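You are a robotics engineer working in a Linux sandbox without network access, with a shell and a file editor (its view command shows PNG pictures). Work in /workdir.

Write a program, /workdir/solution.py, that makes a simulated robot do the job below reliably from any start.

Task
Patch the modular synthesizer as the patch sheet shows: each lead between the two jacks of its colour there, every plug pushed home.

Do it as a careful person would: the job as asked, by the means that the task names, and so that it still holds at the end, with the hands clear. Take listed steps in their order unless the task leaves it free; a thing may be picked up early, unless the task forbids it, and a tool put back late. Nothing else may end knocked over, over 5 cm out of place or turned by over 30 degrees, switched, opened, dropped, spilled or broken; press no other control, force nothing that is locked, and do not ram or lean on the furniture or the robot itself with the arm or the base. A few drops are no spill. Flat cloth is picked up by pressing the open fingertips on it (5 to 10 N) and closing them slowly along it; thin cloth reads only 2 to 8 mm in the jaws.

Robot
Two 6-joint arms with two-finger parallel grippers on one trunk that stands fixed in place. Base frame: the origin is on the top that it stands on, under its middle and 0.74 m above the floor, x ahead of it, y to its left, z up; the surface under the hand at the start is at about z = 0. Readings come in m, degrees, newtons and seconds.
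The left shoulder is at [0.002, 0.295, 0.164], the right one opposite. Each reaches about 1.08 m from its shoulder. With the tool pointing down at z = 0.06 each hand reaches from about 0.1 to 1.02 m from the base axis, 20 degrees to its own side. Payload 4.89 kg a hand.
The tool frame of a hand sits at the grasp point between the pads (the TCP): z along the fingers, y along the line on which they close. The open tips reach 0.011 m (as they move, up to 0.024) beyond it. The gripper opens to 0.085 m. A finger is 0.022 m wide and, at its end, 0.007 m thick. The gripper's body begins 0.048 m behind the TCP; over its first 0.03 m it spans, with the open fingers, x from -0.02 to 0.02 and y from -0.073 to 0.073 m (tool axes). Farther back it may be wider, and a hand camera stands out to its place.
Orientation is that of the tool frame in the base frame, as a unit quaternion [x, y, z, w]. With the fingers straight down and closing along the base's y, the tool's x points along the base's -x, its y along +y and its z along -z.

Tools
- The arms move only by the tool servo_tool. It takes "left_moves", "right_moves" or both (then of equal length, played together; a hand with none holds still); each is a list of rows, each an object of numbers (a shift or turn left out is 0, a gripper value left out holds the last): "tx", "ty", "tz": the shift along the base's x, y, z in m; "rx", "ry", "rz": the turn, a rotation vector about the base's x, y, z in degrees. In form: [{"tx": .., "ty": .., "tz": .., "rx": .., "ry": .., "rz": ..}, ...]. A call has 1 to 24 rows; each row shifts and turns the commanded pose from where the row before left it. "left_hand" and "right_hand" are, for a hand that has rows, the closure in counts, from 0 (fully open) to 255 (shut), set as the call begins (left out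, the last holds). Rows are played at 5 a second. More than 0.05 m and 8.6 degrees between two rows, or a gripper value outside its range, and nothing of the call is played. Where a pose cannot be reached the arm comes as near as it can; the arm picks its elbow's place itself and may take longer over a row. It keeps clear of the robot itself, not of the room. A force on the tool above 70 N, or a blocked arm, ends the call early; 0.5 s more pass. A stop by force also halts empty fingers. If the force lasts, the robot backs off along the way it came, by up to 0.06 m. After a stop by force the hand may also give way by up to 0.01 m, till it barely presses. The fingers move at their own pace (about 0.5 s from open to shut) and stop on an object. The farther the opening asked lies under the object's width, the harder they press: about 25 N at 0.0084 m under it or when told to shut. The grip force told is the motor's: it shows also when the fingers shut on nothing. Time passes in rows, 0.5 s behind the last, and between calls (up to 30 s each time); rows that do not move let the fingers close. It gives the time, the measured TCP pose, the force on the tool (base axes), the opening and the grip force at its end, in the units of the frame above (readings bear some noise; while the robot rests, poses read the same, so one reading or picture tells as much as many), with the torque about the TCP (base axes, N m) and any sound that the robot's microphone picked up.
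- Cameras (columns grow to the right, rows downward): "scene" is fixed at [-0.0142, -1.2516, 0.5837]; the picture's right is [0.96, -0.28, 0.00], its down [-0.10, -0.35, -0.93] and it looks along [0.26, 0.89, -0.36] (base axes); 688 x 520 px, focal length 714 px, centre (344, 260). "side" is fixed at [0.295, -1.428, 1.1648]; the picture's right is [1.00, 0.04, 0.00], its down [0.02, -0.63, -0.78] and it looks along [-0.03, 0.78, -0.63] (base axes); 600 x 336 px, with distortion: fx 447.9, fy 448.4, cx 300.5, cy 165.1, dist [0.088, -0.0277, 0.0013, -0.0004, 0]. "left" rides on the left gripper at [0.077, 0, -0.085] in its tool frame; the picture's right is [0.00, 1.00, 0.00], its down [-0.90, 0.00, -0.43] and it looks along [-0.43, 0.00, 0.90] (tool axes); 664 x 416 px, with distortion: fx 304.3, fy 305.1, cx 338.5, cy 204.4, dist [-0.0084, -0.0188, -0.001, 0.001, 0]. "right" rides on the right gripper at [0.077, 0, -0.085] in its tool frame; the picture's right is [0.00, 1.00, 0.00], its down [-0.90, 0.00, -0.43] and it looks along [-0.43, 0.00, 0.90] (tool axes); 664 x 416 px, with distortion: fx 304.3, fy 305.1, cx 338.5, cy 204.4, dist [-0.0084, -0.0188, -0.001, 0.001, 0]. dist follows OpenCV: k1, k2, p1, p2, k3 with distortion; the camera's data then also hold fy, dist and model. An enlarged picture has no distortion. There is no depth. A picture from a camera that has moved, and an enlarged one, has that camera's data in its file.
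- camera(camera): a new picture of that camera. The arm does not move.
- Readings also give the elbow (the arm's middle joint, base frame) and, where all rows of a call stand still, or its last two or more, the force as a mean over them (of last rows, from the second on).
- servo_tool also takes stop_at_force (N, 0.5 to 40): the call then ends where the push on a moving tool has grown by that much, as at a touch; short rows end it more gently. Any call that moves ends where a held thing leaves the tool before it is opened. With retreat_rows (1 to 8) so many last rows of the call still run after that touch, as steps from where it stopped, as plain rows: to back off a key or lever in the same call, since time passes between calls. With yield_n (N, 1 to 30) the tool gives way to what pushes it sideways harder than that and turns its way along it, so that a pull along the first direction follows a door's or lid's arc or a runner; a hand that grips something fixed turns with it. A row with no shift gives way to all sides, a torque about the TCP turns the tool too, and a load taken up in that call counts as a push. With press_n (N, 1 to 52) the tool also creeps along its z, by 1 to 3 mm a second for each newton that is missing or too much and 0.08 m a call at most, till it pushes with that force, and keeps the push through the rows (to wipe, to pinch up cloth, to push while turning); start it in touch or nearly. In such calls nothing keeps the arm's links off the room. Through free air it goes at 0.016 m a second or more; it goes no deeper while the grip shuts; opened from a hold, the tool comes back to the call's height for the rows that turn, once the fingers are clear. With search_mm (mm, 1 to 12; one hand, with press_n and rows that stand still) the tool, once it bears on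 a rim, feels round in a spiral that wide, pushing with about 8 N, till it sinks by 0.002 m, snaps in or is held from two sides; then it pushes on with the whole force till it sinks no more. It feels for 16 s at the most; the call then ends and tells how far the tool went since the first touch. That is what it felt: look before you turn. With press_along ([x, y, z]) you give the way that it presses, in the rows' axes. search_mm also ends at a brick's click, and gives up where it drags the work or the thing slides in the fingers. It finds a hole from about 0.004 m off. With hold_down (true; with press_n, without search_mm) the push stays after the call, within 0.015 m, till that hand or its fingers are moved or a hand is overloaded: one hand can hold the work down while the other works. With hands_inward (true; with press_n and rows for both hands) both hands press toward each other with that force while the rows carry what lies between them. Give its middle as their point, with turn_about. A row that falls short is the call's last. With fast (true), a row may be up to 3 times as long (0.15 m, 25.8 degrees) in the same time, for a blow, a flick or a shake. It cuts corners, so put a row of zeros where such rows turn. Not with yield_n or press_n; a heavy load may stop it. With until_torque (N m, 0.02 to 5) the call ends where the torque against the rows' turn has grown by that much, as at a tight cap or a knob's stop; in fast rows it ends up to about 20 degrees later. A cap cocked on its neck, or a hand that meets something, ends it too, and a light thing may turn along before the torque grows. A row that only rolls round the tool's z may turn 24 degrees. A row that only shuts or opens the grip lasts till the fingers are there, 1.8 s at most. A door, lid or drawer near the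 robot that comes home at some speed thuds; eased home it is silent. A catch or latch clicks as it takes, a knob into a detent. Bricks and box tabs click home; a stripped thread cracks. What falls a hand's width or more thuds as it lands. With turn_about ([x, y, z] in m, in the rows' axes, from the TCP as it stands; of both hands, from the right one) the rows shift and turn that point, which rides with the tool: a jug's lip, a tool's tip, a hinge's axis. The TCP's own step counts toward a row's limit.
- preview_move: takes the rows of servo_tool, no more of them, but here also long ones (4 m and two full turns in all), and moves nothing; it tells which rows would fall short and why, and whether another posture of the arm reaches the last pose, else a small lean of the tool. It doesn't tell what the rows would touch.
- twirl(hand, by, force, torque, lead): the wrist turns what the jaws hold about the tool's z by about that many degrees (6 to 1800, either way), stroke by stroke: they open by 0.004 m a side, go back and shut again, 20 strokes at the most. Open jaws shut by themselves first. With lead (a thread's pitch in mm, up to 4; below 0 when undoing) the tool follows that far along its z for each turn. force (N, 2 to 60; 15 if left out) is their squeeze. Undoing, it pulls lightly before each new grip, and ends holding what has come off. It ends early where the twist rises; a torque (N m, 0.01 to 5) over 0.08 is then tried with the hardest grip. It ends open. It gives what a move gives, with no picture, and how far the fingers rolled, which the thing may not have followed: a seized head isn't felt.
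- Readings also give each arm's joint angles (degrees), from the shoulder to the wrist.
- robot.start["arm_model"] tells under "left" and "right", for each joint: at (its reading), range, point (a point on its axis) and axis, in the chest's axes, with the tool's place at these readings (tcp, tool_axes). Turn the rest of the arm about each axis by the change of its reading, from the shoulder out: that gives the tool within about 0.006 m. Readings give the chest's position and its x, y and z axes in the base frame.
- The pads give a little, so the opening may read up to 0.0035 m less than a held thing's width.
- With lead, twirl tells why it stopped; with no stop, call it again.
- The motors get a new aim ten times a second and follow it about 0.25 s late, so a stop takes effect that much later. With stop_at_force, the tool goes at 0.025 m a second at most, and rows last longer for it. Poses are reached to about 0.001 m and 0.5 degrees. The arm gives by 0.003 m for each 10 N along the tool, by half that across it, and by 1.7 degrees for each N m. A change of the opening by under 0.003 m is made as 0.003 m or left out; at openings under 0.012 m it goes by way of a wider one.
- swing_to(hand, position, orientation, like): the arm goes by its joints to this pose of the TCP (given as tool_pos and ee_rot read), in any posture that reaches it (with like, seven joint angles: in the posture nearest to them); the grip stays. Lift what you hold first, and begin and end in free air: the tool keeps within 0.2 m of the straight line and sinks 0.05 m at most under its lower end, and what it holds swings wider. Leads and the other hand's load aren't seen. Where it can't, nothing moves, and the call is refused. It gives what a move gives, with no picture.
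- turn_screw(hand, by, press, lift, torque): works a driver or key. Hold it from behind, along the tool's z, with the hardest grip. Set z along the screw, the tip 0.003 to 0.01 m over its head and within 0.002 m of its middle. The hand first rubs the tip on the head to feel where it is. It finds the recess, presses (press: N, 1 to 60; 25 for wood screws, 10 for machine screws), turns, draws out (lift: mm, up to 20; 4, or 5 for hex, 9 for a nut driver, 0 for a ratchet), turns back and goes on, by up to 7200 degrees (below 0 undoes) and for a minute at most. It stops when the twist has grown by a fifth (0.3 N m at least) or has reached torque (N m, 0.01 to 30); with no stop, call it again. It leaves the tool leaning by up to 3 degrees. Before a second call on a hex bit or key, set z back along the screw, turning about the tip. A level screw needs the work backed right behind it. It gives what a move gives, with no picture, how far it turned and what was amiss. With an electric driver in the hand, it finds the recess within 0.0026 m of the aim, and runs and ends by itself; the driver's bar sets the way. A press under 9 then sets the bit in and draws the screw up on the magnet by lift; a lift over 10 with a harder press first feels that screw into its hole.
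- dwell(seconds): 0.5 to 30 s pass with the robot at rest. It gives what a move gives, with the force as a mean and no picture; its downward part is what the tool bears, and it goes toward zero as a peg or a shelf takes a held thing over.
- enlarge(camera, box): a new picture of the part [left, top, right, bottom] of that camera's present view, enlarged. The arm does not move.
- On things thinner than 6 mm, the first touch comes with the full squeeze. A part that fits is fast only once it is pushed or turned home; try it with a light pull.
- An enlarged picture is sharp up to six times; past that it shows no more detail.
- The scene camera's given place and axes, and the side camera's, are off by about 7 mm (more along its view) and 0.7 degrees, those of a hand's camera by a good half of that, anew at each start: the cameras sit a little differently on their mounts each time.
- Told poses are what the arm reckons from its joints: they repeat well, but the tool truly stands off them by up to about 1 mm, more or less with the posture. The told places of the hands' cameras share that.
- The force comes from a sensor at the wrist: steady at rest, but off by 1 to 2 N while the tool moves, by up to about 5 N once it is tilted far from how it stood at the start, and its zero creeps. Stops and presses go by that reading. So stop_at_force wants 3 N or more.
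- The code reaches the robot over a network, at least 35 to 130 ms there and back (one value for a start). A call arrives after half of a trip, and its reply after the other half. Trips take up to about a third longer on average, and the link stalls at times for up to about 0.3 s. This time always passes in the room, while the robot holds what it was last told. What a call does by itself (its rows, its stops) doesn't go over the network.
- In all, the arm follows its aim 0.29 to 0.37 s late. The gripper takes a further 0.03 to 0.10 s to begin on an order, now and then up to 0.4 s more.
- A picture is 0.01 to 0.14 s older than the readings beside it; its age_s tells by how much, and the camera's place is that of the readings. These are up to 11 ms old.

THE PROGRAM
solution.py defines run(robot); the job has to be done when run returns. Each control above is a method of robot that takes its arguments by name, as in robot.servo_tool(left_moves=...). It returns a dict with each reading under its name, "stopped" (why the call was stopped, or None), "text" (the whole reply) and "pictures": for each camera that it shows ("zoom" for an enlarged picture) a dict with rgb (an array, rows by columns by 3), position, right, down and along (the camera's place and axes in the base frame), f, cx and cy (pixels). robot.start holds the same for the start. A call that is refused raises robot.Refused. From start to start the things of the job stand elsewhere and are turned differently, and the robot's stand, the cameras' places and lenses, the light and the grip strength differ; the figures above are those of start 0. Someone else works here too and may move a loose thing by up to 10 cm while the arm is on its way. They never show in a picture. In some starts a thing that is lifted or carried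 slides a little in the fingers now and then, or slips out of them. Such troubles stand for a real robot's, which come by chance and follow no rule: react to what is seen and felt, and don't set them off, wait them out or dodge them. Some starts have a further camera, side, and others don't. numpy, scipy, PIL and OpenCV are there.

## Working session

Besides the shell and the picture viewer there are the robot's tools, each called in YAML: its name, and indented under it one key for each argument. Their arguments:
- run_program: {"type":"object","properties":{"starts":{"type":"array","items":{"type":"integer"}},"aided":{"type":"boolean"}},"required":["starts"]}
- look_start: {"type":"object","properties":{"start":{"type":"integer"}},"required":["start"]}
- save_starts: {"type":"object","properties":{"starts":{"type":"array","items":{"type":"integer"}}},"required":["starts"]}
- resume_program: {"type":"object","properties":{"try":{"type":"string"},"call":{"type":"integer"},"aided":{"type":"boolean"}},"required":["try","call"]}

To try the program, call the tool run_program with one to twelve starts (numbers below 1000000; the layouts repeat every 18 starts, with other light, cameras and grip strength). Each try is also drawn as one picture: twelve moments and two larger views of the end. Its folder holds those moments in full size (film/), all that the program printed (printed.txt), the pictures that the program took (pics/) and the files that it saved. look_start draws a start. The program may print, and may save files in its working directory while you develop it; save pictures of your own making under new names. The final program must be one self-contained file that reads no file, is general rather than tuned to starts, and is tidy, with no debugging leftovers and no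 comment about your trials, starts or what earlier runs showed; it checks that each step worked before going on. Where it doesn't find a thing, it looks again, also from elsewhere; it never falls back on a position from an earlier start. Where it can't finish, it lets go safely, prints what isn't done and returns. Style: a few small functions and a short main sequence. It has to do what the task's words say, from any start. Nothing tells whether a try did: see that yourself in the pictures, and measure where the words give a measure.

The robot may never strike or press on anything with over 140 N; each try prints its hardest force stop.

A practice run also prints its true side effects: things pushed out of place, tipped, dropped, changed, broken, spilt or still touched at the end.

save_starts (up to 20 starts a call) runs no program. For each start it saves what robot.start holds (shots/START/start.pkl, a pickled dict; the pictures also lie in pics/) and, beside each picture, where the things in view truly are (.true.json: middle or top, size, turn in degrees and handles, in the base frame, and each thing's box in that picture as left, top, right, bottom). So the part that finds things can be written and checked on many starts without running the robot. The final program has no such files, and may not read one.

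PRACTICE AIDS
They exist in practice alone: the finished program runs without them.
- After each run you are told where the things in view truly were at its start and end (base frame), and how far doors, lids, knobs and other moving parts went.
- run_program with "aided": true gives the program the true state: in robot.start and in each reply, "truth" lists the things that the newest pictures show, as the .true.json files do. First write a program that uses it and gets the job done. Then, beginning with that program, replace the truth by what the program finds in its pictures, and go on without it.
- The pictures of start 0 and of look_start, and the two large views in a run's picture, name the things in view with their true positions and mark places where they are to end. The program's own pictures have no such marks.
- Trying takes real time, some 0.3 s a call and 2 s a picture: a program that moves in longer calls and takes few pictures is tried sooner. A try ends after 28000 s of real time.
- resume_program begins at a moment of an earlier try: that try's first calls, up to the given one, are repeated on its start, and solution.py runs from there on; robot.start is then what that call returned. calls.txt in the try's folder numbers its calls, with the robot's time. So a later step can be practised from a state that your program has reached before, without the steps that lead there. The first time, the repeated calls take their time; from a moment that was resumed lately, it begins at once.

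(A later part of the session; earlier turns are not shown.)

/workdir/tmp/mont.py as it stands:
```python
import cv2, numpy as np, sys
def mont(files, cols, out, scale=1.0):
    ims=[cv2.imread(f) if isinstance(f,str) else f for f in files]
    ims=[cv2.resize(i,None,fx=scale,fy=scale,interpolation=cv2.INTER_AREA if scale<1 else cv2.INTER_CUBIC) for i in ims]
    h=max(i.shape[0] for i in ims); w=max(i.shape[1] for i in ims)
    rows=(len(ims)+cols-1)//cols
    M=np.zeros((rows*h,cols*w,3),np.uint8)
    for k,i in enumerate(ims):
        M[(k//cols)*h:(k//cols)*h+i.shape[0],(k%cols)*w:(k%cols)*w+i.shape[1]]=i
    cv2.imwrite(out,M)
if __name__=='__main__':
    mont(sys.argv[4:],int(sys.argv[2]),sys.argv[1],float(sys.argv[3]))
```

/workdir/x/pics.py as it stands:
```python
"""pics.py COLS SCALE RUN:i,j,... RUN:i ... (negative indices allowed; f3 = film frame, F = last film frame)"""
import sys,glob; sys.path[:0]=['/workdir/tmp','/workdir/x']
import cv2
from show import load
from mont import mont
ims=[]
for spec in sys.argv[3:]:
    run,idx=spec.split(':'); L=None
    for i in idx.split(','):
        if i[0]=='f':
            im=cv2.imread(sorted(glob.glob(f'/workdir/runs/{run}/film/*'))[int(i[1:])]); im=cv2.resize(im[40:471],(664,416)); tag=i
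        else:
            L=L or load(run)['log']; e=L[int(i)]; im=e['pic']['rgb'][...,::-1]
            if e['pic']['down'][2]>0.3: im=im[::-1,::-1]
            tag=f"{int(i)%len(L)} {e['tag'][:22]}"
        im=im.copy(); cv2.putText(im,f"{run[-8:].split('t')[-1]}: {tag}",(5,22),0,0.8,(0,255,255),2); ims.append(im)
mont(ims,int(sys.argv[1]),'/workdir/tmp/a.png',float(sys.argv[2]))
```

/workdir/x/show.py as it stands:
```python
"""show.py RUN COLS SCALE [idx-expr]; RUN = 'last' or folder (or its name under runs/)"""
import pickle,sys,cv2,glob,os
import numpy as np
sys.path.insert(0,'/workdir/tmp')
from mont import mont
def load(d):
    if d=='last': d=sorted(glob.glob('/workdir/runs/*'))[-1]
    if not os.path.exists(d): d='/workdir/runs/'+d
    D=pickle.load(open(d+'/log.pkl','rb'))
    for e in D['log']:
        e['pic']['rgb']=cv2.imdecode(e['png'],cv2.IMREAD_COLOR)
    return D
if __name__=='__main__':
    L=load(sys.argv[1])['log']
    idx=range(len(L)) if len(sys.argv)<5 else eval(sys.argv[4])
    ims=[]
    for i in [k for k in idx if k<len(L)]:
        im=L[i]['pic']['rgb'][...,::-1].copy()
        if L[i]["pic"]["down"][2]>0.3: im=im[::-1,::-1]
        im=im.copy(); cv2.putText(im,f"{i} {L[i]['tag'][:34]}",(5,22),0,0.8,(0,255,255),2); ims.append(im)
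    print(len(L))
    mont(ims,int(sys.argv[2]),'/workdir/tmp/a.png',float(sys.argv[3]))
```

```bash
cd /workdir && sed -n 1060,1400p solution.py
```

```text
def desk_views(arms, room):
    """Pictures of one part of the desk after another, each with its arm and the places that it shows."""
    yield from list(room.desk_views)
    room.desk_views.clear()
    parts = [(0.17, 0.24), (0.44, 0.28), (0.17, -0.22), (0.44, -0.26), (0.2, 0.0), (0.3, 0.5), (0.3, -0.45)]
    for x_off, (x, u) in itertools.product((0.0, 0.07), parts):
        target = np.array([x + x_off, room.panel.middle[1] - u, RADIUS])
        places = lattice(target - (0.17, 0.22, 0), target + (0.17, 0.22, 0), 0.0015)
        for arm in sorted(arms, key=lambda arm: -arm.side * target[1]):
            view = arm.look((0.6 * target[0] + 0.12, target[1], 0.42), target, corners(places), 0.0)
            if view:
                room.desk_views.append((view, arm, places[~room.hides(view.eye, places)]))
                yield room.desk_views[-1]
                break


def rough_places(arms, room, colour):
    """Places that look like a plug of this colour, each with the arm that saw it."""
    for view, arm, places in desk_views(arms, room):
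        for plug in find_plugs([view], colour, places, pointing([0], 10), 0.0002, 0.5)[:3]:
            yield plug.face - BARREL / 2 * plug.axis, arm


def lying_plugs(arm, colour, near):
    """The plugs of this colour around a place, seen from three sides.

    The freest comes first; of two, the one that will leave the cord's bend away from this hand.
    """
    places = lattice((*(near[:2] - 0.06), 0.0055), (*(near[:2] + 0.06), 0.095), 0.0025)
    views = []
    for heading in np.radians([180, 60, -60, 120, -120, 0, 150, -150]):
        view = len(views) < 3 and arm.look(near + 0.08 * level(heading) + 0.29 * UP, near,
                                           corners(places[places[:, 2] < 0.04]))
        views += [view] if view else []
    plugs = find_plugs(views, colour, places, pointing([-45, -30, -15, 0, 15, 30, 45], 12)) if len(views) > 1 else []
    return sorted(plugs, key=lambda plug: (round(min(clutter(view, plug) for view in views) / 0.04),
                                           -arm.side * sum(cross(plug.axis, p.face - plug.face)[2] for p in plugs)))


def from_above(plug, lean, way):
    """Poses that lead down to a lying plug and end across its barrel, just above what it lies on."""
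    closing = unit(cross(plug.axis, UP))
    axes = frame(turn(closing, lean) @ cross(plug.axis, closing), way * closing)
    lowest = max((np.array([-PAD_HALF, 0, PAD_TIP]), np.array([PAD_HALF, 0, PAD_TIP])),
                 key=lambda corner: -(axes @ corner)[2]) if lean else PAD_TIP * UP
    grasp = plug.face - 0.015 * plug.axis - (0.0035 + 0.00004 * abs(lean)) * UP - axes @ lowest, axes
    return [shifted(drawn_back(grasp, 0.04), 0.14 * UP), drawn_back(grasp, 0.04), grasp]


def plan_pick(arms, plugs):
    """An arm, a plug, poses and an opening that will do, if possible with the cord away from the camera."""
    for way, lean, plug, opening in itertools.product((1, -1), (0, 15, -15, 30, -30), plugs, (0.024, 0.018)):
        poses = from_above(plug, lean, way)
        for arm in sorted(arms, key=lambda arm: -arm.side * plug.face[1]):
            if arm.can_come(poses + [shifted(poses[-1], 0.2 * UP)], opening, other=arm_rods(-arm.side, PARKED, 0.0)):
                return arm, plug, poses, opening
    return None


def still_there(arm, colour, plug):
    """Whether the plug is seen where it lay, or else is hidden from here."""
    middle = plug.face - BARREL / 2 * plug.axis
    places = lattice(middle - (0.012, 0.012, 0), middle + (0.012, 0.012, 0), 0.001)
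    view = arm.view(corners(places) * 2.5 - 1.5 * middle)
    again = find_plugs([view], colour, places, plug.axis[None], np.array([0.003, 0.003, 0.0001]), 0.5)
    sight = np.linspace(view.eye, [plug.face + 0.004 * UP, middle + 0.004 * UP], 40).reshape(-1, 3)
    return solid_gap(sight, 0.005, arm.room.hard) < 0 or any(length(p.face - plug.face) < 0.006 for p in again)


def pick_up(arms, room, colour):
    """Finds the lead and lifts it by one of its plugs."""
    plans = (plan_pick(arms, lying_plugs(arm, colour, near)) for near, arm in rough_places(arms, room, colour))
    plan = next(filter(None, plans), None)
    if plan is None:
        raise Trouble(f"no {colour} plug is seen where it can be taken")
    arm, plug, (above, near, grasp), opening = plan
    arm.other.park()
    arm.travel(inverse(arm.side, above), opening)
    arm.go(near, pace=0.7)
    if not still_there(arm, colour, plug):
        raise Trouble(f"the {colour} plug no longer lies where it did")
    arm.go(drawn_back(grasp, 0.014))
    arm.creep(grasp, 7)
    arm.grip()
    if not 0.006 < arm.opening < 0.0135:
        arm.open(opening)
        raise Trouble(f"the {colour} plug was not caught")


# ---------------------------------------------------------------- from hand to hand

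HIGH, HANG, LOW = 0.44, 0.225, 0.16


def outward(arm, degrees=50):
    """The heading toward the arm's own side, that many degrees round from straight ahead."""
    return np.radians(degrees) * arm.side


def station(room, height):
    """Where leads are handed over: between the arms, in front of the synthesizer."""
    x, y, _ = room.panel.middle
    return np.array([np.clip(x - 0.1, 0.2, 0.25), 0.3 * y, height])


def station_pose(arm, height, aside, degrees=50):
    return holding(arm.held or BY_BARREL, station(arm.room, height) + aside * arm.side * Y, outward(arm, degrees))


def check_hold(arm, colour, least=-0.005, most=0.008):
    """Sees how far the plug has slid between the fingers; returns whether it can be set in as it is."""
    held, arm.held = arm.held, None
    if held and 0.009 < arm.opening < 0.013:
        plug = in_room(arm.pose, held)
        view = arm.view([plug.face + 0.022 * plug.axis, plug.face - 0.026 * plug.axis])
        slide = slide_of(view, colour, plug)
        if slide is not None and least < (held.face - BY_BARREL.face) @ SLANT + slide < most:
            arm.held = Plug(held.face + slide * held.axis, held.axis)
            arm.tip = (pin_tip(view, in_room(arm.pose, arm.held)) - arm.pose[0]) @ arm.pose[1]
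    return arm.held is not None


def hanging_plug(arm, colour, near, reach, distance, turns):
    """The plug that hangs within reach of a place, seen from that distance and those sides; or None."""
    places = lattice(near - reach, near + reach + (0, 0, 0.02), 0.003)
    opening, views = min(2 * reach, 0.08), []
    for degrees in turns:
        heading = outward(arm, degrees)
        joints = arm.posture(holding(BY_BARREL, near + distance * level(heading), heading), opening, True)
        if joints is not None and len(views) < 2:
            arm.travel(joints, opening)
            views.append(arm.view([near - (reach + 0.005) * UP, near + (reach + 0.035) * UP]))
    plugs = find_plugs(views, colour, places, pointing([-90, -80, -68, -55], 12)) if len(views) == 2 else []
    return plugs[0] if plugs else None


def find_hanging(arm, colour):
    """The plug that hangs from the other hand, brought to the station if it hangs far from there."""
    holder, middle = arm.other, station(arm.room, HIGH - HANG) - 0.01 * X
    for rise in (0.0, -0.04, 0.06, 0.0):
        plug = hanging_plug(arm, colour, middle + rise * UP, 0.09, 0.13, (30, 65, 45, 80, 15))
        if plug:
            off = middle - (0.01, 0, 0.015) - plug.face
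            if length(off) < 0.04 or not holder.can_follow([holder.pose, shifted(holder.pose, off)], 0.012):
                return plug
            holder.go(shifted(holder.pose, off), pace=0.3)
            return Plug(plug.face + off, plug.axis)
    raise Trouble(f"the {colour} plug is not seen hanging")


def catch(arm, colour, plug, degrees):
    """Closes the hand on a hanging plug, coming from that side; returns whether it sits well."""
    heading = outward(arm, degrees)
    plug = hanging_plug(arm, colour, plug.face, 0.02, 0.05, degrees + np.array([22, -20, 10, -35, 0, 35]))
    grasp = plug and holding(BY_BARREL, plug.face, heading, plug.axis)
    if not plug or not arm.can_follow([arm.pose, shifted(grasp, 0.04 * level(heading)), grasp], 0.04):
        return False
    arm.go(shifted(grasp, 0.04 * level(heading)), grasp, pace=0.4)
    taken = in_hand(arm.pose, plug)
    arm.grip()
    arm.held = Plug(taken.face * (1, 0, 1), unit(taken.axis * (1, 0, 1)))
    if not check_hold(arm, colour, -0.002, 0.003):
        arm.open(0.04)
        arm.go(shifted(grasp, 0.06 * level(heading)), pace=0.3)
    return arm.holds


def take_hanging(arm, colour):
    """Takes the hanging plug; where the bend of its cord is in the way, with one hand or both turned otherwise."""
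    holder, tried = arm.other, []
    for turned, tries in ((50, 2), (95, 1), (10, 1)):
        holder.lift(HIGH + 0.01)
        holder.travel(holder.posture(station_pose(holder, HIGH, 0.04, turned), 0.012))
        for _ in range(tries):
            plug = find_hanging(arm, colour)
            sides = [degrees for degrees in ((95, 70, 50, 30, 120, 10) if holder.held else (50, 30, 95, 10, 70, 120))
                     if arm.posture(holding(BY_BARREL, plug.face, outward(arm, degrees), plug.axis), 0.05) is not None]
            if not sides:
                break
            side = min(sides, key=lambda side: sum(max(0, 40 - abs(side + turned - last)) for last in tried))
            tried.append(side + turned)
            if catch(arm, colour, plug, side):
                return
        arm.park()
    raise Trouble(f"the hanging {colour} plug was not caught well")


def both_free(paths):
    """Whether the two arms can go through their poses together."""
    legs = {arm: list(zip([arm.pose] + poses, poses)) for arm, poses in paths.items()}
    for leg, share in itertools.product(range(min(map(len, legs.values()))), np.linspace(1, 0.1, 10)):
        joints = {arm: inverse(arm.side, part_way(*legs[arm][leg], share)) for arm in paths}
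        if any(posture is None for posture in joints.values()) or any(
                arm.gap(joints[arm], 0.012, other=arm_rods(-arm.side, joints[arm.other], 0.012)) < 0 for arm in paths):
            return False
    return True


def pass_on(giver):
    """Lets the plug in this hand hang from the other hand."""
    keeper, middle = giver.other, HIGH - HANG / 2
    direct = {keeper: [station_pose(keeper, middle, 0.06), station_pose(keeper, HIGH, 0.04)],
              giver: [station_pose(giver, middle, 0.06), station_pose(giver, HIGH - 0.2, 0.04)]}
    detours = ({arm: [station_pose(arm, LOW + high, aside), *poses] for arm, poses in direct.items()}
               for high, aside in itertools.product((0.04, 0.08), (0.07, 0.1)))
    paths = next(filter(both_free, itertools.chain([direct], detours)), None)
    if paths is None:
        raise Trouble("the two arms have no free way")
    glide(paths, 0.6)
    giver.open(0.04)
    giver.go(shifted(giver.pose, 0.12 * level(outward(giver))))


def hand_over(arms, colour):
    """Lets a plug hang that is not yet held pin down, and takes it so."""
    if all(arm.holds for arm in arms):
        for arm in arms:
            arm.lift(LOW + 0.03)
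        pass_on(next(arm for arm in arms if not arm.held))
    holder = next(arm for arm in arms if arm.holds)
    take_hanging(holder.other, colour)
    check_hold(holder, colour)


# ---------------------------------------------------------------- into the jacks

HOVER, BEHIND, STIFFNESS = 0.11, 0.007, 3000
DETOURS = np.array([(0, 0, 0), (0.05, 0, 0.02), (0, -0.06, 0.02), (0.05, -0.06, 0.04), (0.09, -0.04, 0.04), (0, 0, 0.06)])

# Work goes from left to right, so the hands come from the front and from the right, where no leads are yet.
HEADINGS = {1: (180, 195, 165, 150, 210, 135, 120, 105, 90, 75, 60, 45, 30, 15),
            -1: (105, 120, 90, 135, 75, 150, 60, 165, 180, 195, 45, 210, 30, 15)}


def has_room(arm, jack, heading, held, **which):
    """Whether the hand can set a plug into this jack from that heading, push it home and leave."""
    place = arm.room.jack(jack)
    hover, set_in = (holding(held, place + rise * UP, heading) for rise in (HOVER, 0.001))
    behind = holding(held, place - BEHIND * level(heading) + PIN * UP, heading)
    over, home = (holding(BY_SHOULDER, place + rise * UP, heading) for rise in (0.007, 0.0))
    return (arm.can_follow([behind, set_in, behind, hover], 0.011, but=jack, **which)
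            and arm.can_follow([over, set_in, drawn_back(set_in, 0.05)], 0.018, but=jack, **which)
            and arm.can_follow([over, home, drawn_back(home, 0.05)], 0.018, but=jack, **which))


def headings(arm, jack, held=BY_BARREL, cords=(True, False), **which):
    """The headings that leave the hand room at this jack; first those that keep it off the cords, too."""
    for clear, degrees in itertools.product(cords, HEADINGS[arm.side]):
        if has_room(arm, jack, outward(arm, degrees), held, cords=clear, **which):
            yield outward(arm, degrees)


def can_serve(arm, jack):
    return next(headings(arm, jack, cords=[True], other=arm_rods(-arm.side, PARKED, 0.0)), None) is not None


def waiting_poses(arm, jack, heading):
    """Where a hand may hold its plug, with the cord well clear of the other hand at this jack and heading."""
    place = np.r_[arm.room.jack(jack)[:2], LOW]
    for degrees, aside, ahead in itertools.product((75, 50, 100, 125, 30), (0.13, 0.16, 0.09),
                                                   (-0.09, -0.11, -0.05, -0.02, 0.01, 0.05)):
        offset = ahead * X + aside * arm.side * Y
        pose = holding(arm.held or BY_BARREL, place + offset, outward(arm, degrees))
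        joints = inverse(arm.side, pose)
        if joints is not None and angle(offset, level(heading)) > 75:
            yield pose, arm_rods(arm.side, joints, 0.012)


def by_way_of(start, goal, detour):
    return [start, shifted(part_way(start, goal, 0.5), detour), goal]


def approach(first, jack):
    """Takes one hand over its jack, and the other along to where it can wait."""
    second, place = first.other, first.room.jack(jack)
    for arm in (first, second):
        arm.lift(LOW + 0.03)
    for heading in headings(first, jack, first.held, other=arm_rods(second.side, PARKED, 0.0)):
        for wait, rods in waiting_poses(second, jack, heading):
            goals = {first: holding(first.held, place + HOVER * UP, heading), second: wait}
            for detour in DETOURS if has_room(first, jack, heading, first.held, other=rods) else []:
                paths = {arm: by_way_of(station_pose(arm, LOW + 0.04, 0.07), goal, detour * (1, first.side, 1))
                         for arm, goal in goals.items()}
                if both_free(paths):
                    return glide(paths, 0.6)
    raise Trouble(f"the hands have no room at jack {jack}")


def ways_to_jack(arm, jack):
    """The headings from which the held plug can be brought over a jack and set in, each with the way there."""
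    for heading in headings(arm, jack, arm.held):
        hover = holding(arm.held, arm.room.jack(jack) + HOVER * UP, heading)
        ways = (by_way_of(arm.pose, hover, detour * (1, arm.side, 1)) for detour in DETOURS)
        for way in itertools.islice((way for way in ways if arm.can_follow(way, 0.011)), 1):
            yield heading, way


def take_aim(arm, jack, heading):
    """Stands the pin on the panel just behind the jack and looks; returns the pose that has it on the hole.

    There is none if the pin stands on a cord, or if the plug turns out to lean in the fingers, which is noted.
    """
    place = arm.room.jack(jack)
    behind = holding(arm.held, place - BEHIND * level(heading) + PIN * UP, heading)
    arm.go(shifted(behind, 0.005 * UP), pace=0.3)
    if not arm.creep(shifted(behind, -0.006 * UP), 4):
        return None
    arm.bear(-UP * np.clip(arm.pose[0][2] - behind[0][2] + 0.0015, 0.0015, 0.005))
    view, pose = arm.view([place + 0.016 * level(heading), place + 0.02 * UP]), arm.pose
    arm.ease()
    tip, plug = view.on_level(pose[0] + pose[1] @ arm.tip, place[2]), in_room(pose, arm.held)
    lean = (tip - plug.face) @ level(heading)
    if pose[0][2] > behind[0][2] + 0.0025:
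        return None
    if abs(lean) > 0.004:
        axis = unit(plug.axis * (PIN + BARREL / 2) + 0.8 * lean * level(heading))
        arm.held = in_hand(pose, Plug(plug.face + BARREL / 2 * (axis - plug.axis), axis))
        return None
    return shifted(pose, find_jack(view, arm.room, jack) - tip)


def sink(arm, top):
    """Pushes the pin down for as long as it goes in; returns how far the tool is below that height."""
    for _ in range(4):
        arm.creep(shifted(arm.pose, (top - 0.011 - arm.pose[0][2]) * UP), 8)
        depth = top - arm.pose[0][2]
        if not 0.0014 < depth < 0.0075:
            break
    return depth


def feel_in(arm, aim, heading):
    """Tries the pin at the aim and around it; returns whether it went in."""
    for along, across in ((0, 0), (1.5, 0), (-1.5, 0), (0, 1.2), (0, -1.2), (3, 0), (-3, 0), (4.5, 0)):
        over = shifted(aim, (along * level(heading) + across * level(heading + np.pi / 2) + 2 * UP) / 1000)
        arm.go(shifted(arm.pose, (over[0] - arm.pose[0])[2] * UP), over, pace=0.2)
        if sink(arm, aim[0][2]) > 0.005:
            return True
    return False
```

```bash
cd /workdir && sed -n 1400,1700p solution.py
```

```text
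def push_shoulder(arm, home, heading, proud):
    """Shuts the fingers over a plug's shoulder and pushes, rocking a tilted pin free; returns whether it is home.

    A plug that is not known to be proud also counts as home when its shoulder is felt low enough.
    """
    unloaded = arm.force
    arm.open(0.0)
    if arm.opening < 0.005:
        arm.open(0.018)
        arm.go(shifted(home, 0.004 * UP), pace=0.2)
        arm.open(0.0)
    if not 0.004 < arm.opening < 0.0095:
        return False
    arm.bear(home[0] - 0.004 * UP - arm.pose[0])
    done = arm.heard("snap") or not proud and arm.pose[0][2] < home[0][2] + 0.002
    for along, across in ((0, 0), (0, 0), (2, 0), (-2, 0), (0, 1.5), (0, -1.5), (4, 0), (-4, 0), (0, 0)):
        if not done:
            give = (arm.force - unloaded) * (1, 1, 0) / STIFFNESS
            arm.bear(give + (along * level(heading) + across * level(heading + np.pi / 2)) / 1000)
            done = arm.heard("snap")
    arm.ease()
    return done


def push_home(arm, jack, aim, heading):
    """Pushes a plug that is set in down by its barrel, and by its shoulder if it slips; then leaves it."""
    arm.bear((aim[0] - arm.pose[0])[2] * UP - (PIN + 0.008) * UP)
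    depth = aim[0][2] - arm.pose[0][2]
    arm.ease()
    arm.open(0.018)
    done = arm.heard("snap")
    if not done or depth < PIN - 0.0003:
        place, aside = arm.room.jack(jack), level(heading + np.pi / 2)
        home = holding(BY_SHOULDER, place + aside * ((arm.pose[0] - place) @ aside), heading)
        over = shifted(home, (0.005 if done else 0.009) * UP)
        arm.go(shifted(arm.pose, (over[0] - arm.pose[0])[2] * UP), over, pace=0.2)
        done = push_shoulder(arm, home, heading, not done) or done
    if done:
        arm.room.home.add(jack)
    arm.leave()


def plug_in(arm, jack, colour):
    """Sets the held plug into a jack, if need be from more than one side, and pushes it home."""
    place, tried = arm.room.jack(jack), []
    arm.heard("snap")
    for _ in range(4):
        arm.lift(holding(arm.held, place + HOVER * UP, 0.0)[0][2])
        free = list(itertools.islice(ways_to_jack(arm, jack), 4))
        if not free:
            break
        heading, way = min(free, key=lambda pair: sum(abs(pair[0] - last) < 0.4 for last in tried))
        tried.append(heading)
        glide({arm: way[1:]}, 0.5)
        if not check_hold(arm, colour):
            break
        aim = take_aim(arm, jack, heading)
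        if aim and feel_in(arm, aim, heading):
            arm.room.note(jack, colour)
            return push_home(arm, jack, aim, heading)
    arm.held = None
    raise Trouble(f"the {colour} plug did not go into jack {jack}")


def reach_plug(arms, jack, held, rise):
    """Sets a free hand's open fingers about a plug that stands so proud; returns the arm, its heading, and whether it got there."""
    place = arms[0].room.jack(jack)
    free = sorted((arm for arm in arms if not arm.holds), key=lambda arm: -arm.side * place[1])
    for clear, arm in itertools.product((True, False), free):
        other, parked = arm.other, arm_rods(-arm.side, PARKED, 0.0)
        other.lift(LOW + 0.03)
        for heading in headings(arm, jack, cords=[clear], other=parked):
            grasp = holding(held, place + rise * UP, heading)
            poses = [shifted(drawn_back(grasp, 0.05), 0.1 * UP), drawn_back(grasp, 0.05), grasp]
            for wait, rods in waiting_poses(other, jack, heading) if other.holds else [(None, parked)]:
                if arm.can_come(poses, 0.018, but=jack, other=rods) and (
                        not wait or other.can_follow([other.pose, wait], 0.012)):
                    other.go(wait) if wait else other.park()
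                    arm.travel(inverse(arm.side, poses[0]), 0.018)
                    arm.go(poses[1], pace=0.3)
                    return arm, heading, not arm.creep(grasp, 8)
    raise Trouble(f"no hand has room at the plug in jack {jack}")


def unplug(arms, room, jack):
    """Pulls a plug out again, to begin anew with its lead."""
    arm, _, arrived = reach_plug(arms, jack, BY_BARREL, 0.003)
    colour = room.plugged[jack]
    arm.grip()
    if not 0.009 < arm.opening < 0.013:
        if arrived and not arm.holds:
            room.note(jack, None)
        arm.open(0.018)
        raise Trouble(f"the plug in jack {jack} was not caught")
    arm.creep(shifted(arm.pose, 0.02 * UP), 25)
    if not arm.holds:
        raise Trouble(f"the plug in jack {jack} did not come out")
    arm.heard("pop")
    room.note(jack, None)
    arm.held = BY_BARREL
    check_hold(arm, colour)


def push_again(arms, room, jack):
    arm, heading, _ = reach_plug(arms, jack, BY_SHOULDER, 0.009)
    arm.heard("snap")
    if not push_shoulder(arm, holding(BY_SHOULDER, room.jack(jack), heading), heading, False):
        raise Trouble(f"the plug in jack {jack} does not go home")
    room.home.add(jack)
    arm.leave()


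# ---------------------------------------------------------------- the whole job

def panel_views(arms, room):
    """Two pictures of the jacks from each arm, each with the panel as it is seen there."""
    target = room.panel.at((0, -0.022))
    for arm in arms:
        eyes = ((-0.16, -0.16, 0.19), (0, -0.18, 0.2), (-0.07, -0.16, 0.23), (-0.2, -0.09, 0.21), (0.04, -0.12, 0.25),
                (0, -0.1, 0.28))
        views = (arm.look(room.panel.at((u * arm.side, v)) + high * UP, target,
                          outline(room.panel.moved(target), (0.15, 0.04))) for u, v, high in eyes)
        for view in itertools.islice(filter(None, views), 2):
            score, seen = match_panel(view, [room.panel], 0.32, 0.142, 0.001)
            yield view, seen if score > 0.35 else room.panel


def examine(arms, room, witnesses):
    """Notes the plugs that are out of their jacks, and those that so many pictures show proud and none home."""
    views = list(panel_views(arms, room))
    for jack, colour in room.plugged.items():
        slides = [slide_of(view, colour, Plug(seen.at(JACKS[jack]), -UP)) for view, seen in views]
        rises = [-slide for slide in slides if slide is not None and slide < 0.003]
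        holes = sum(find_hole(view, seen.at(JACKS[jack]), 0.0015) is not None for view, seen in views)
        if holes > len(rises):
            room.note(jack, None)
        elif len(rises) >= witnesses and min(rises) > 0.0025:
            room.home.discard(jack)


def turns(arms, jacks):
    """Each arm with its jack, in the order of work: the front row first."""
    return sorted(zip(arms, jacks), key=lambda pair: pair[1])


def next_step(arms, room, colour, jacks):
    """Does what brings a lead one step nearer to being patched, whatever its state."""
    standing = [jack for jack in jacks if jack in room.plugged]
    ready = [arm for arm in arms if arm.held]
    if len(standing) == 2:
        for jack in set(jacks) - room.home:
            push_again(arms, room, jack)
    elif standing and ready:
        plug_in(ready[0], sum(jacks) - standing[0], colour)
    elif standing:
        unplug(arms, room, standing[0])
    elif len(ready) == 2:
        approach(*turns(arms, jacks)[0])
        plug_in(*turns(arms, jacks)[0], colour)
    elif any(arm.holds for arm in arms):
        hand_over(arms, colour)
    else:
        pick_up(arms, room, colour)
    if not any(arm.holds for arm in arms) and any([arm.heard("pop") for arm in arms]):
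        examine(arms, room, 1)


def lay_down(arm):
    """Lowers the held lead onto the desk at the arm's own side, and lets go of it."""
    arm.lift(HIGH + 0.01)
    for x, y, degrees in itertools.product((0.2, 0.3, 0.14), (0.26, 0.33), (90, 45, 135)):
        place = np.array([x, arm.room.panel.middle[1] + y * arm.side, 0.0])
        above, low = (holding(BY_BARREL, place + by, outward(arm, degrees)) for by in (0.4 * UP, 0.022 * UP + 0.1 * X))
        if arm.can_come([above, low, drawn_back(low, 0.06)], 0.024):
            arm.travel(inverse(arm.side, above))
            arm.go(shifted(low, 0.02 * UP))
            arm.creep(low, 5)
            return arm.open(0.024)
    raise Trouble("there is no free place on the desk")


def clear_hands(arms, room, jacks):
    """Lets go of a lead safely and parks the arms."""
    for arm in sorted(arms, key=lambda arm: arm.holds):
        if arm.holds and not arm.other.holds and not any(jack in room.plugged for jack in jacks):
            attempt(lay_down, arm)
        if arm.holds:
            attempt(arm.open, 0.024)
        attempt(arm.leave)


def patch_lead(arms, room, colour, jacks):
    """Works at one lead until it is patched or too much has gone wrong."""
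    troubles = 0
    for _ in range(20):
        if room.home.issuperset(jacks) or troubles > 3:
            break
        if not attempt(next_step, arms, room, colour, jacks):
            troubles += 1
            for arm in arms:
                if not arm.holds:
                    attempt(arm.leave)
    clear_hands(arms, room, jacks)


def good_order(arms, room, patch):
    """The leads in an order that leaves the hands room at every jack, from left to right if that will do."""
    colours = sorted(patch, key=lambda colour: JACKS[patch[colour][1], 0])
    before = room.plugged

    @functools.lru_cache(maxsize=None)
    def order_after(done):
        if len(done) == len(colours):
            return []
        for colour in (colour for colour in colours if colour not in done):
            room.plugged, fits = {jack: other for other in done for jack in patch[other]}, True
            for arm, jack in turns(arms, patch[colour]):
                fits = fits and can_serve(arm, jack)
                room.plugged[jack] = colour
            rest = order_after(done | {colour}) if fits else None
            if rest is not None:
                return [colour] + rest
        return None

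    order = order_after(frozenset()) or colours
    room.plugged = before
    return order


def run(robot):
    arms, room = wake(robot)
    try:
        patch = survey(arms, room)
    except Trouble as trouble:
        return print(f"Nothing is patched: {trouble}.")
    left = good_order(arms, room, patch)
    for _ in range(3):
        for colour in left:
            patch_lead(arms, room, colour, patch[colour])
        attempt(examine, arms, room, 2)
        left = [colour for colour in good_order(arms, room, patch) if not room.home.issuperset(patch[colour])]
        if not left:
            break
    clear_hands(arms, room, [])
    print(f"Not patched: {', '.join(left)}." if left else "All leads are patched.")
```

```bash
cd /workdir && grep -n "p13[0-9]\|p14[0-9]\|p150" runs/028_start31/trace.txt | head -50; python x/pics.py 4 0.5 028_start31:134,135,136,137,140,141,142,143,146,147,148,149; python tmp/t33.py '028_*' | tail -30
```

```text
200:[523 t1101.3 p130] find_jack [-0.2 -1.2  0. ]
201:[523 t1101.3 p130] take_aim 18 105 [ 0.9 -0.5 -0.5]
202:[526 t1107.0 p130] sink 8.1
203:[526 t1107.0 p130] feel_in right 105 ok
204:[527 t1109.9 p130]   snap bear/bear/push_home
205:[527 t1109.9 p130]  bear push_home [  0.    0.  -13.9] strain [-0.  -0.2 -7.7] F [ 1.2 -3.4 22.9] w 0.0108
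206:[534 t1131.5 p130] push_home 18 ok z {} unseen [7, 15]
207:[534 t1131.5 p130] plug_in
208:[543 t1150.1 p134] examine same 0:0.4,0.9,0.1,-0.4 12:1.2,-,0.6,- 2:0.3,0.2,-0.3,-0.7 14:0.8,0.9,0.1,0.1 1:0.6,1.0,0.3,-0.1 16:1.1,0.8,0.2,0.2 7:0.4,-0.2,-0.3,-0.7 15:1.0,0.5,0.0,0.0 4:0.5,0.1,-0.4,-0.7 18:0.8,0.4,-0.2,0.1
209:[543 t1150.1 p134]  find rough_places orange []
210:[543 t1150.1 p134]  find rough_places orange []
211:[543 t1150.1 p134]  find rough_places orange ['0.72 [0.3122 0.2458 0.0055] [-0.11  0.99 -0.11] err [  6.6 -22.5  -0.6]']
212:[550 t1163.8 p137]  find lying_plugs orange ['1.00 [0.3241 0.2032 0.0052] [ 0.37 -0.93 -0.08] err [-0.2  0.  -0.1]', '1.00 [0.3611 0.2181 0.0054] [ 0.38 -0.92 -0.08] err [-0.2  0.2 -0.3]']
213:[550 t1163.8 p137] plan_pick ('left', ([0.3241, 0.2032, 0.0052]), ([ 1., -0., -0.]), 0.024, 'chir', (1.0))
214:[554 t1173.7 p138]  find still_there orange []
215:[554 t1173.7 p138] still_there False
216:[554 t1173.7 p138] pick_up TROUBLE the orange plug no longer lies where it did
217:[560 t1192.2 p140]  find rough_places orange []
218:[560 t1192.2 p140]  find rough_places orange []
219:[560 t1192.2 p140]  find rough_places orange ['0.72 [0.3122 0.2458 0.0055] [-0.11  0.99 -0.11] err [  6.6 -22.5  -0.6]']
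220:[566 t1200.1 p143]  find lying_plugs orange ['1.00 [0.324  0.2032 0.0052] [ 0.37 -0.92 -0.08] err [-0.1  0.1 -0.1]', '1.00 [0.3611 0.218  0.0052] [ 0.38 -0.92 -0.09] err [-0.2  0.3 -0.2]']
221:[566 t1200.1 p143] plan_pick ('left', ([0.324 , 0.2032, 0.0052]), ([ 1., -0., -0.]), 0.024, 'chir', (1.0))
222:[570 t1210.0 p144]  find still_there orange []
223:[570 t1210.0 p144] still_there False
224:[570 t1210.0 p144] pick_up TROUBLE the orange plug no longer lies where it did
225:[576 t1228.5 p146]  find rough_places orange []
226:[576 t1228.5 p146]  find rough_places orange []
227:[576 t1228.5 p146]  find rough_places orange ['0.72 [0.3122 0.2458 0.0055] [-0.11  0.99 -0.11] err [  6.6 -22.5  -0.6]']
228:[582 t1236.4 p149]  find lying_plugs orange ['1.00 [0.324  0.2033 0.0057] [ 0.37 -0.93 -0.05] err [-0.1  0.  -0.2]', '1.00 [0.3611 0.2181 0.0057] [ 0.38 -0.92 -0.06] err [-0.2  0.2 -0.3]']
229:[582 t1236.4 p149] plan_pick ('left', ([0.324 , 0.2033, 0.0057]), ([ 1., -0., -0.]), 0.024, 'chir', (1.0))
230:[586 t1246.2 p150]  find still_there orange ['0.82 [0.3247 0.2036 0.0059] [ 0.37 -0.93  0.01] err [-0.8 -0.3  0.2]']
231:[586 t1246.2 p150] still_there True
232:[588 t1250.8 p150]  creep left False rest mm [-0.3  0.5 -0.7] F [-0.4  0.2 -0.1] w 0.0227
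233:[589 t1252.0 p150] pick_up
(1, 180) 9 mean [-0.2 -0.  -0.2] sd [0.8 0.4 0.4] first-hop 7 shoulder 0
(1, 195) 3 mean [ 0.1 -0.1  0.3] sd [1.2 0.4 0.5] first-hop 3 shoulder 0
(2, 180) 12 mean [-0.  -0.2 -0. ] sd [0.6 0.3 0.3] first-hop 12 shoulder 0
(4, 180) 12 mean [-0.5 -0.  -0.2] sd [0.7 0.5 0.4] first-hop 12 shoulder 0
(6, 165) 1 mean [-0.4 -0.1  0.3] sd [0. 0. 0.] first-hop 1 shoulder 0
(6, 180) 11 mean [-0.3 -0.1 -0.1] sd [0.9 0.4 0.6] first-hop 9 shoulder 0
(7, 90) 6 mean [0.  0.1 0.2] sd [0.8 0.6 0.6] first-hop 6 shoulder 0
(7, 105) 6 mean [-0.  -0.2 -0.5] sd [0.6 0.2 0.1] first-hop 5 shoulder 0
(12, 105) 12 mean [-0.1 -0.1 -0.2] sd [1.1 0.3 0.3] first-hop 11 shoulder 0
(14, 105) 12 mean [-0.3 -0.1 -0.2] sd [0.6 0.4 0.6] first-hop 12 shoulder 0
(15, 180) 12 mean [ 0.  -0.1 -0.1] sd [0.8 0.4 0.4] first-hop 11 shoulder 0
(16, 105) 12 mean [ 0.1  0.1 -0.2] sd [0.8 0.4 0.6] first-hop 9 shoulder 0
(18, 90) 3 mean [-0.3  0.2  0.2] sd [0.6 0.2 0.8] first-hop 3 shoulder 0
(18, 105) 9 mean [ 0.4 -0.  -0. ] sd [1.  0.5 0.5] first-hop 8 shoulder 0
(19, 90) 6 mean [-0.3  0.1  0.2] sd [0.8 0.5 0.3] first-hop 6 shoulder 0
(19, 105) 6 mean [ 0.6 -0.  -0.1] sd [1.4 0.4 0.3] first-hop 4 shoulder 0
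12 1 180 [ 0.6 -0.5  0.1] [6.9] None ok {} unseen [] -0.1  [([-0.5,  0. ,  0.2])]
19 1 180 [ 0.1 -0.3 -0. ] [1.2, 7.8] None ok {} unseen [] -0.6  [([-0.2,  0. , -0.4])]
19 16 105 [0.1 0.1 0.3] [1.2, 8.3] None ok {} unseen [] 0.1  [([-0.4, -0.1, -0.5])]
20 6 180 [-0.6  0.5  0.2] [-0.1, 8.2] None ok {} unseen [7, 15] 0.3  [([-1. ,  0.2,  0.2])]
23 6 180 [-1.9  0.1 -0.9] [1.2, 7.6] None ok {} unseen [7, 15] -0.2  [([ 1.6, -0.6, -1.1])]
28 12 105 [-2.6  0.5 -0. ] [0.3, 1.2, -0.2, 0.4, 0.1, 8.4] None ok {} unseen [] 0.8  [([1.8, 0.1, 0. ])]
31 16 105 [ 1.1 -0.4 -0.5] [1.2, 7.7] None ok {} unseen [] 0.4  [([-0.6, -0.2, -0.4])]
31 15 180 [-0.  -0.1 -0. ] [1.0, 8.1] None ok {} unseen [7, 15] -0.1  []
31 19 105 [ 3.2 -0.1  0.3] [1.2, 4.6, 0.9, 0.6, 5.6] None ok {} unseen [7, 15] 0.4  [([-1. , -0.4,  0.4])]
6 16 105 [-0.7  0.3 -0.2] [0.9, 1.4, 0.7, 0.0, 8.1] None ok {} unseen [] -0.0  [([-0.1, -0.6, -0.3])]
6 7 105 [-1.3 -0.4 -0.3] [1.1, 8.0] None ok {} unseen [7] -0.4  []
8 1 180 [-1.6  0.5 -1. ] [1.1, 8.1] None ok {} unseen [] 0.5  [([ 0.7, -0.3, -0.4])]
8 18 105 [-1.2  0.6 -0.6] [0.6, 8.2] None ok {} unseen [7, 15] -0.4  [([ 0.4, -0. , -0.4])]
8 19 105 [-1.3  0.2 -0.4] [1.2, 8.7] None ok {} unseen [7, 15] 0.1  [([ 0.4, -0.6, -0.6])]
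```

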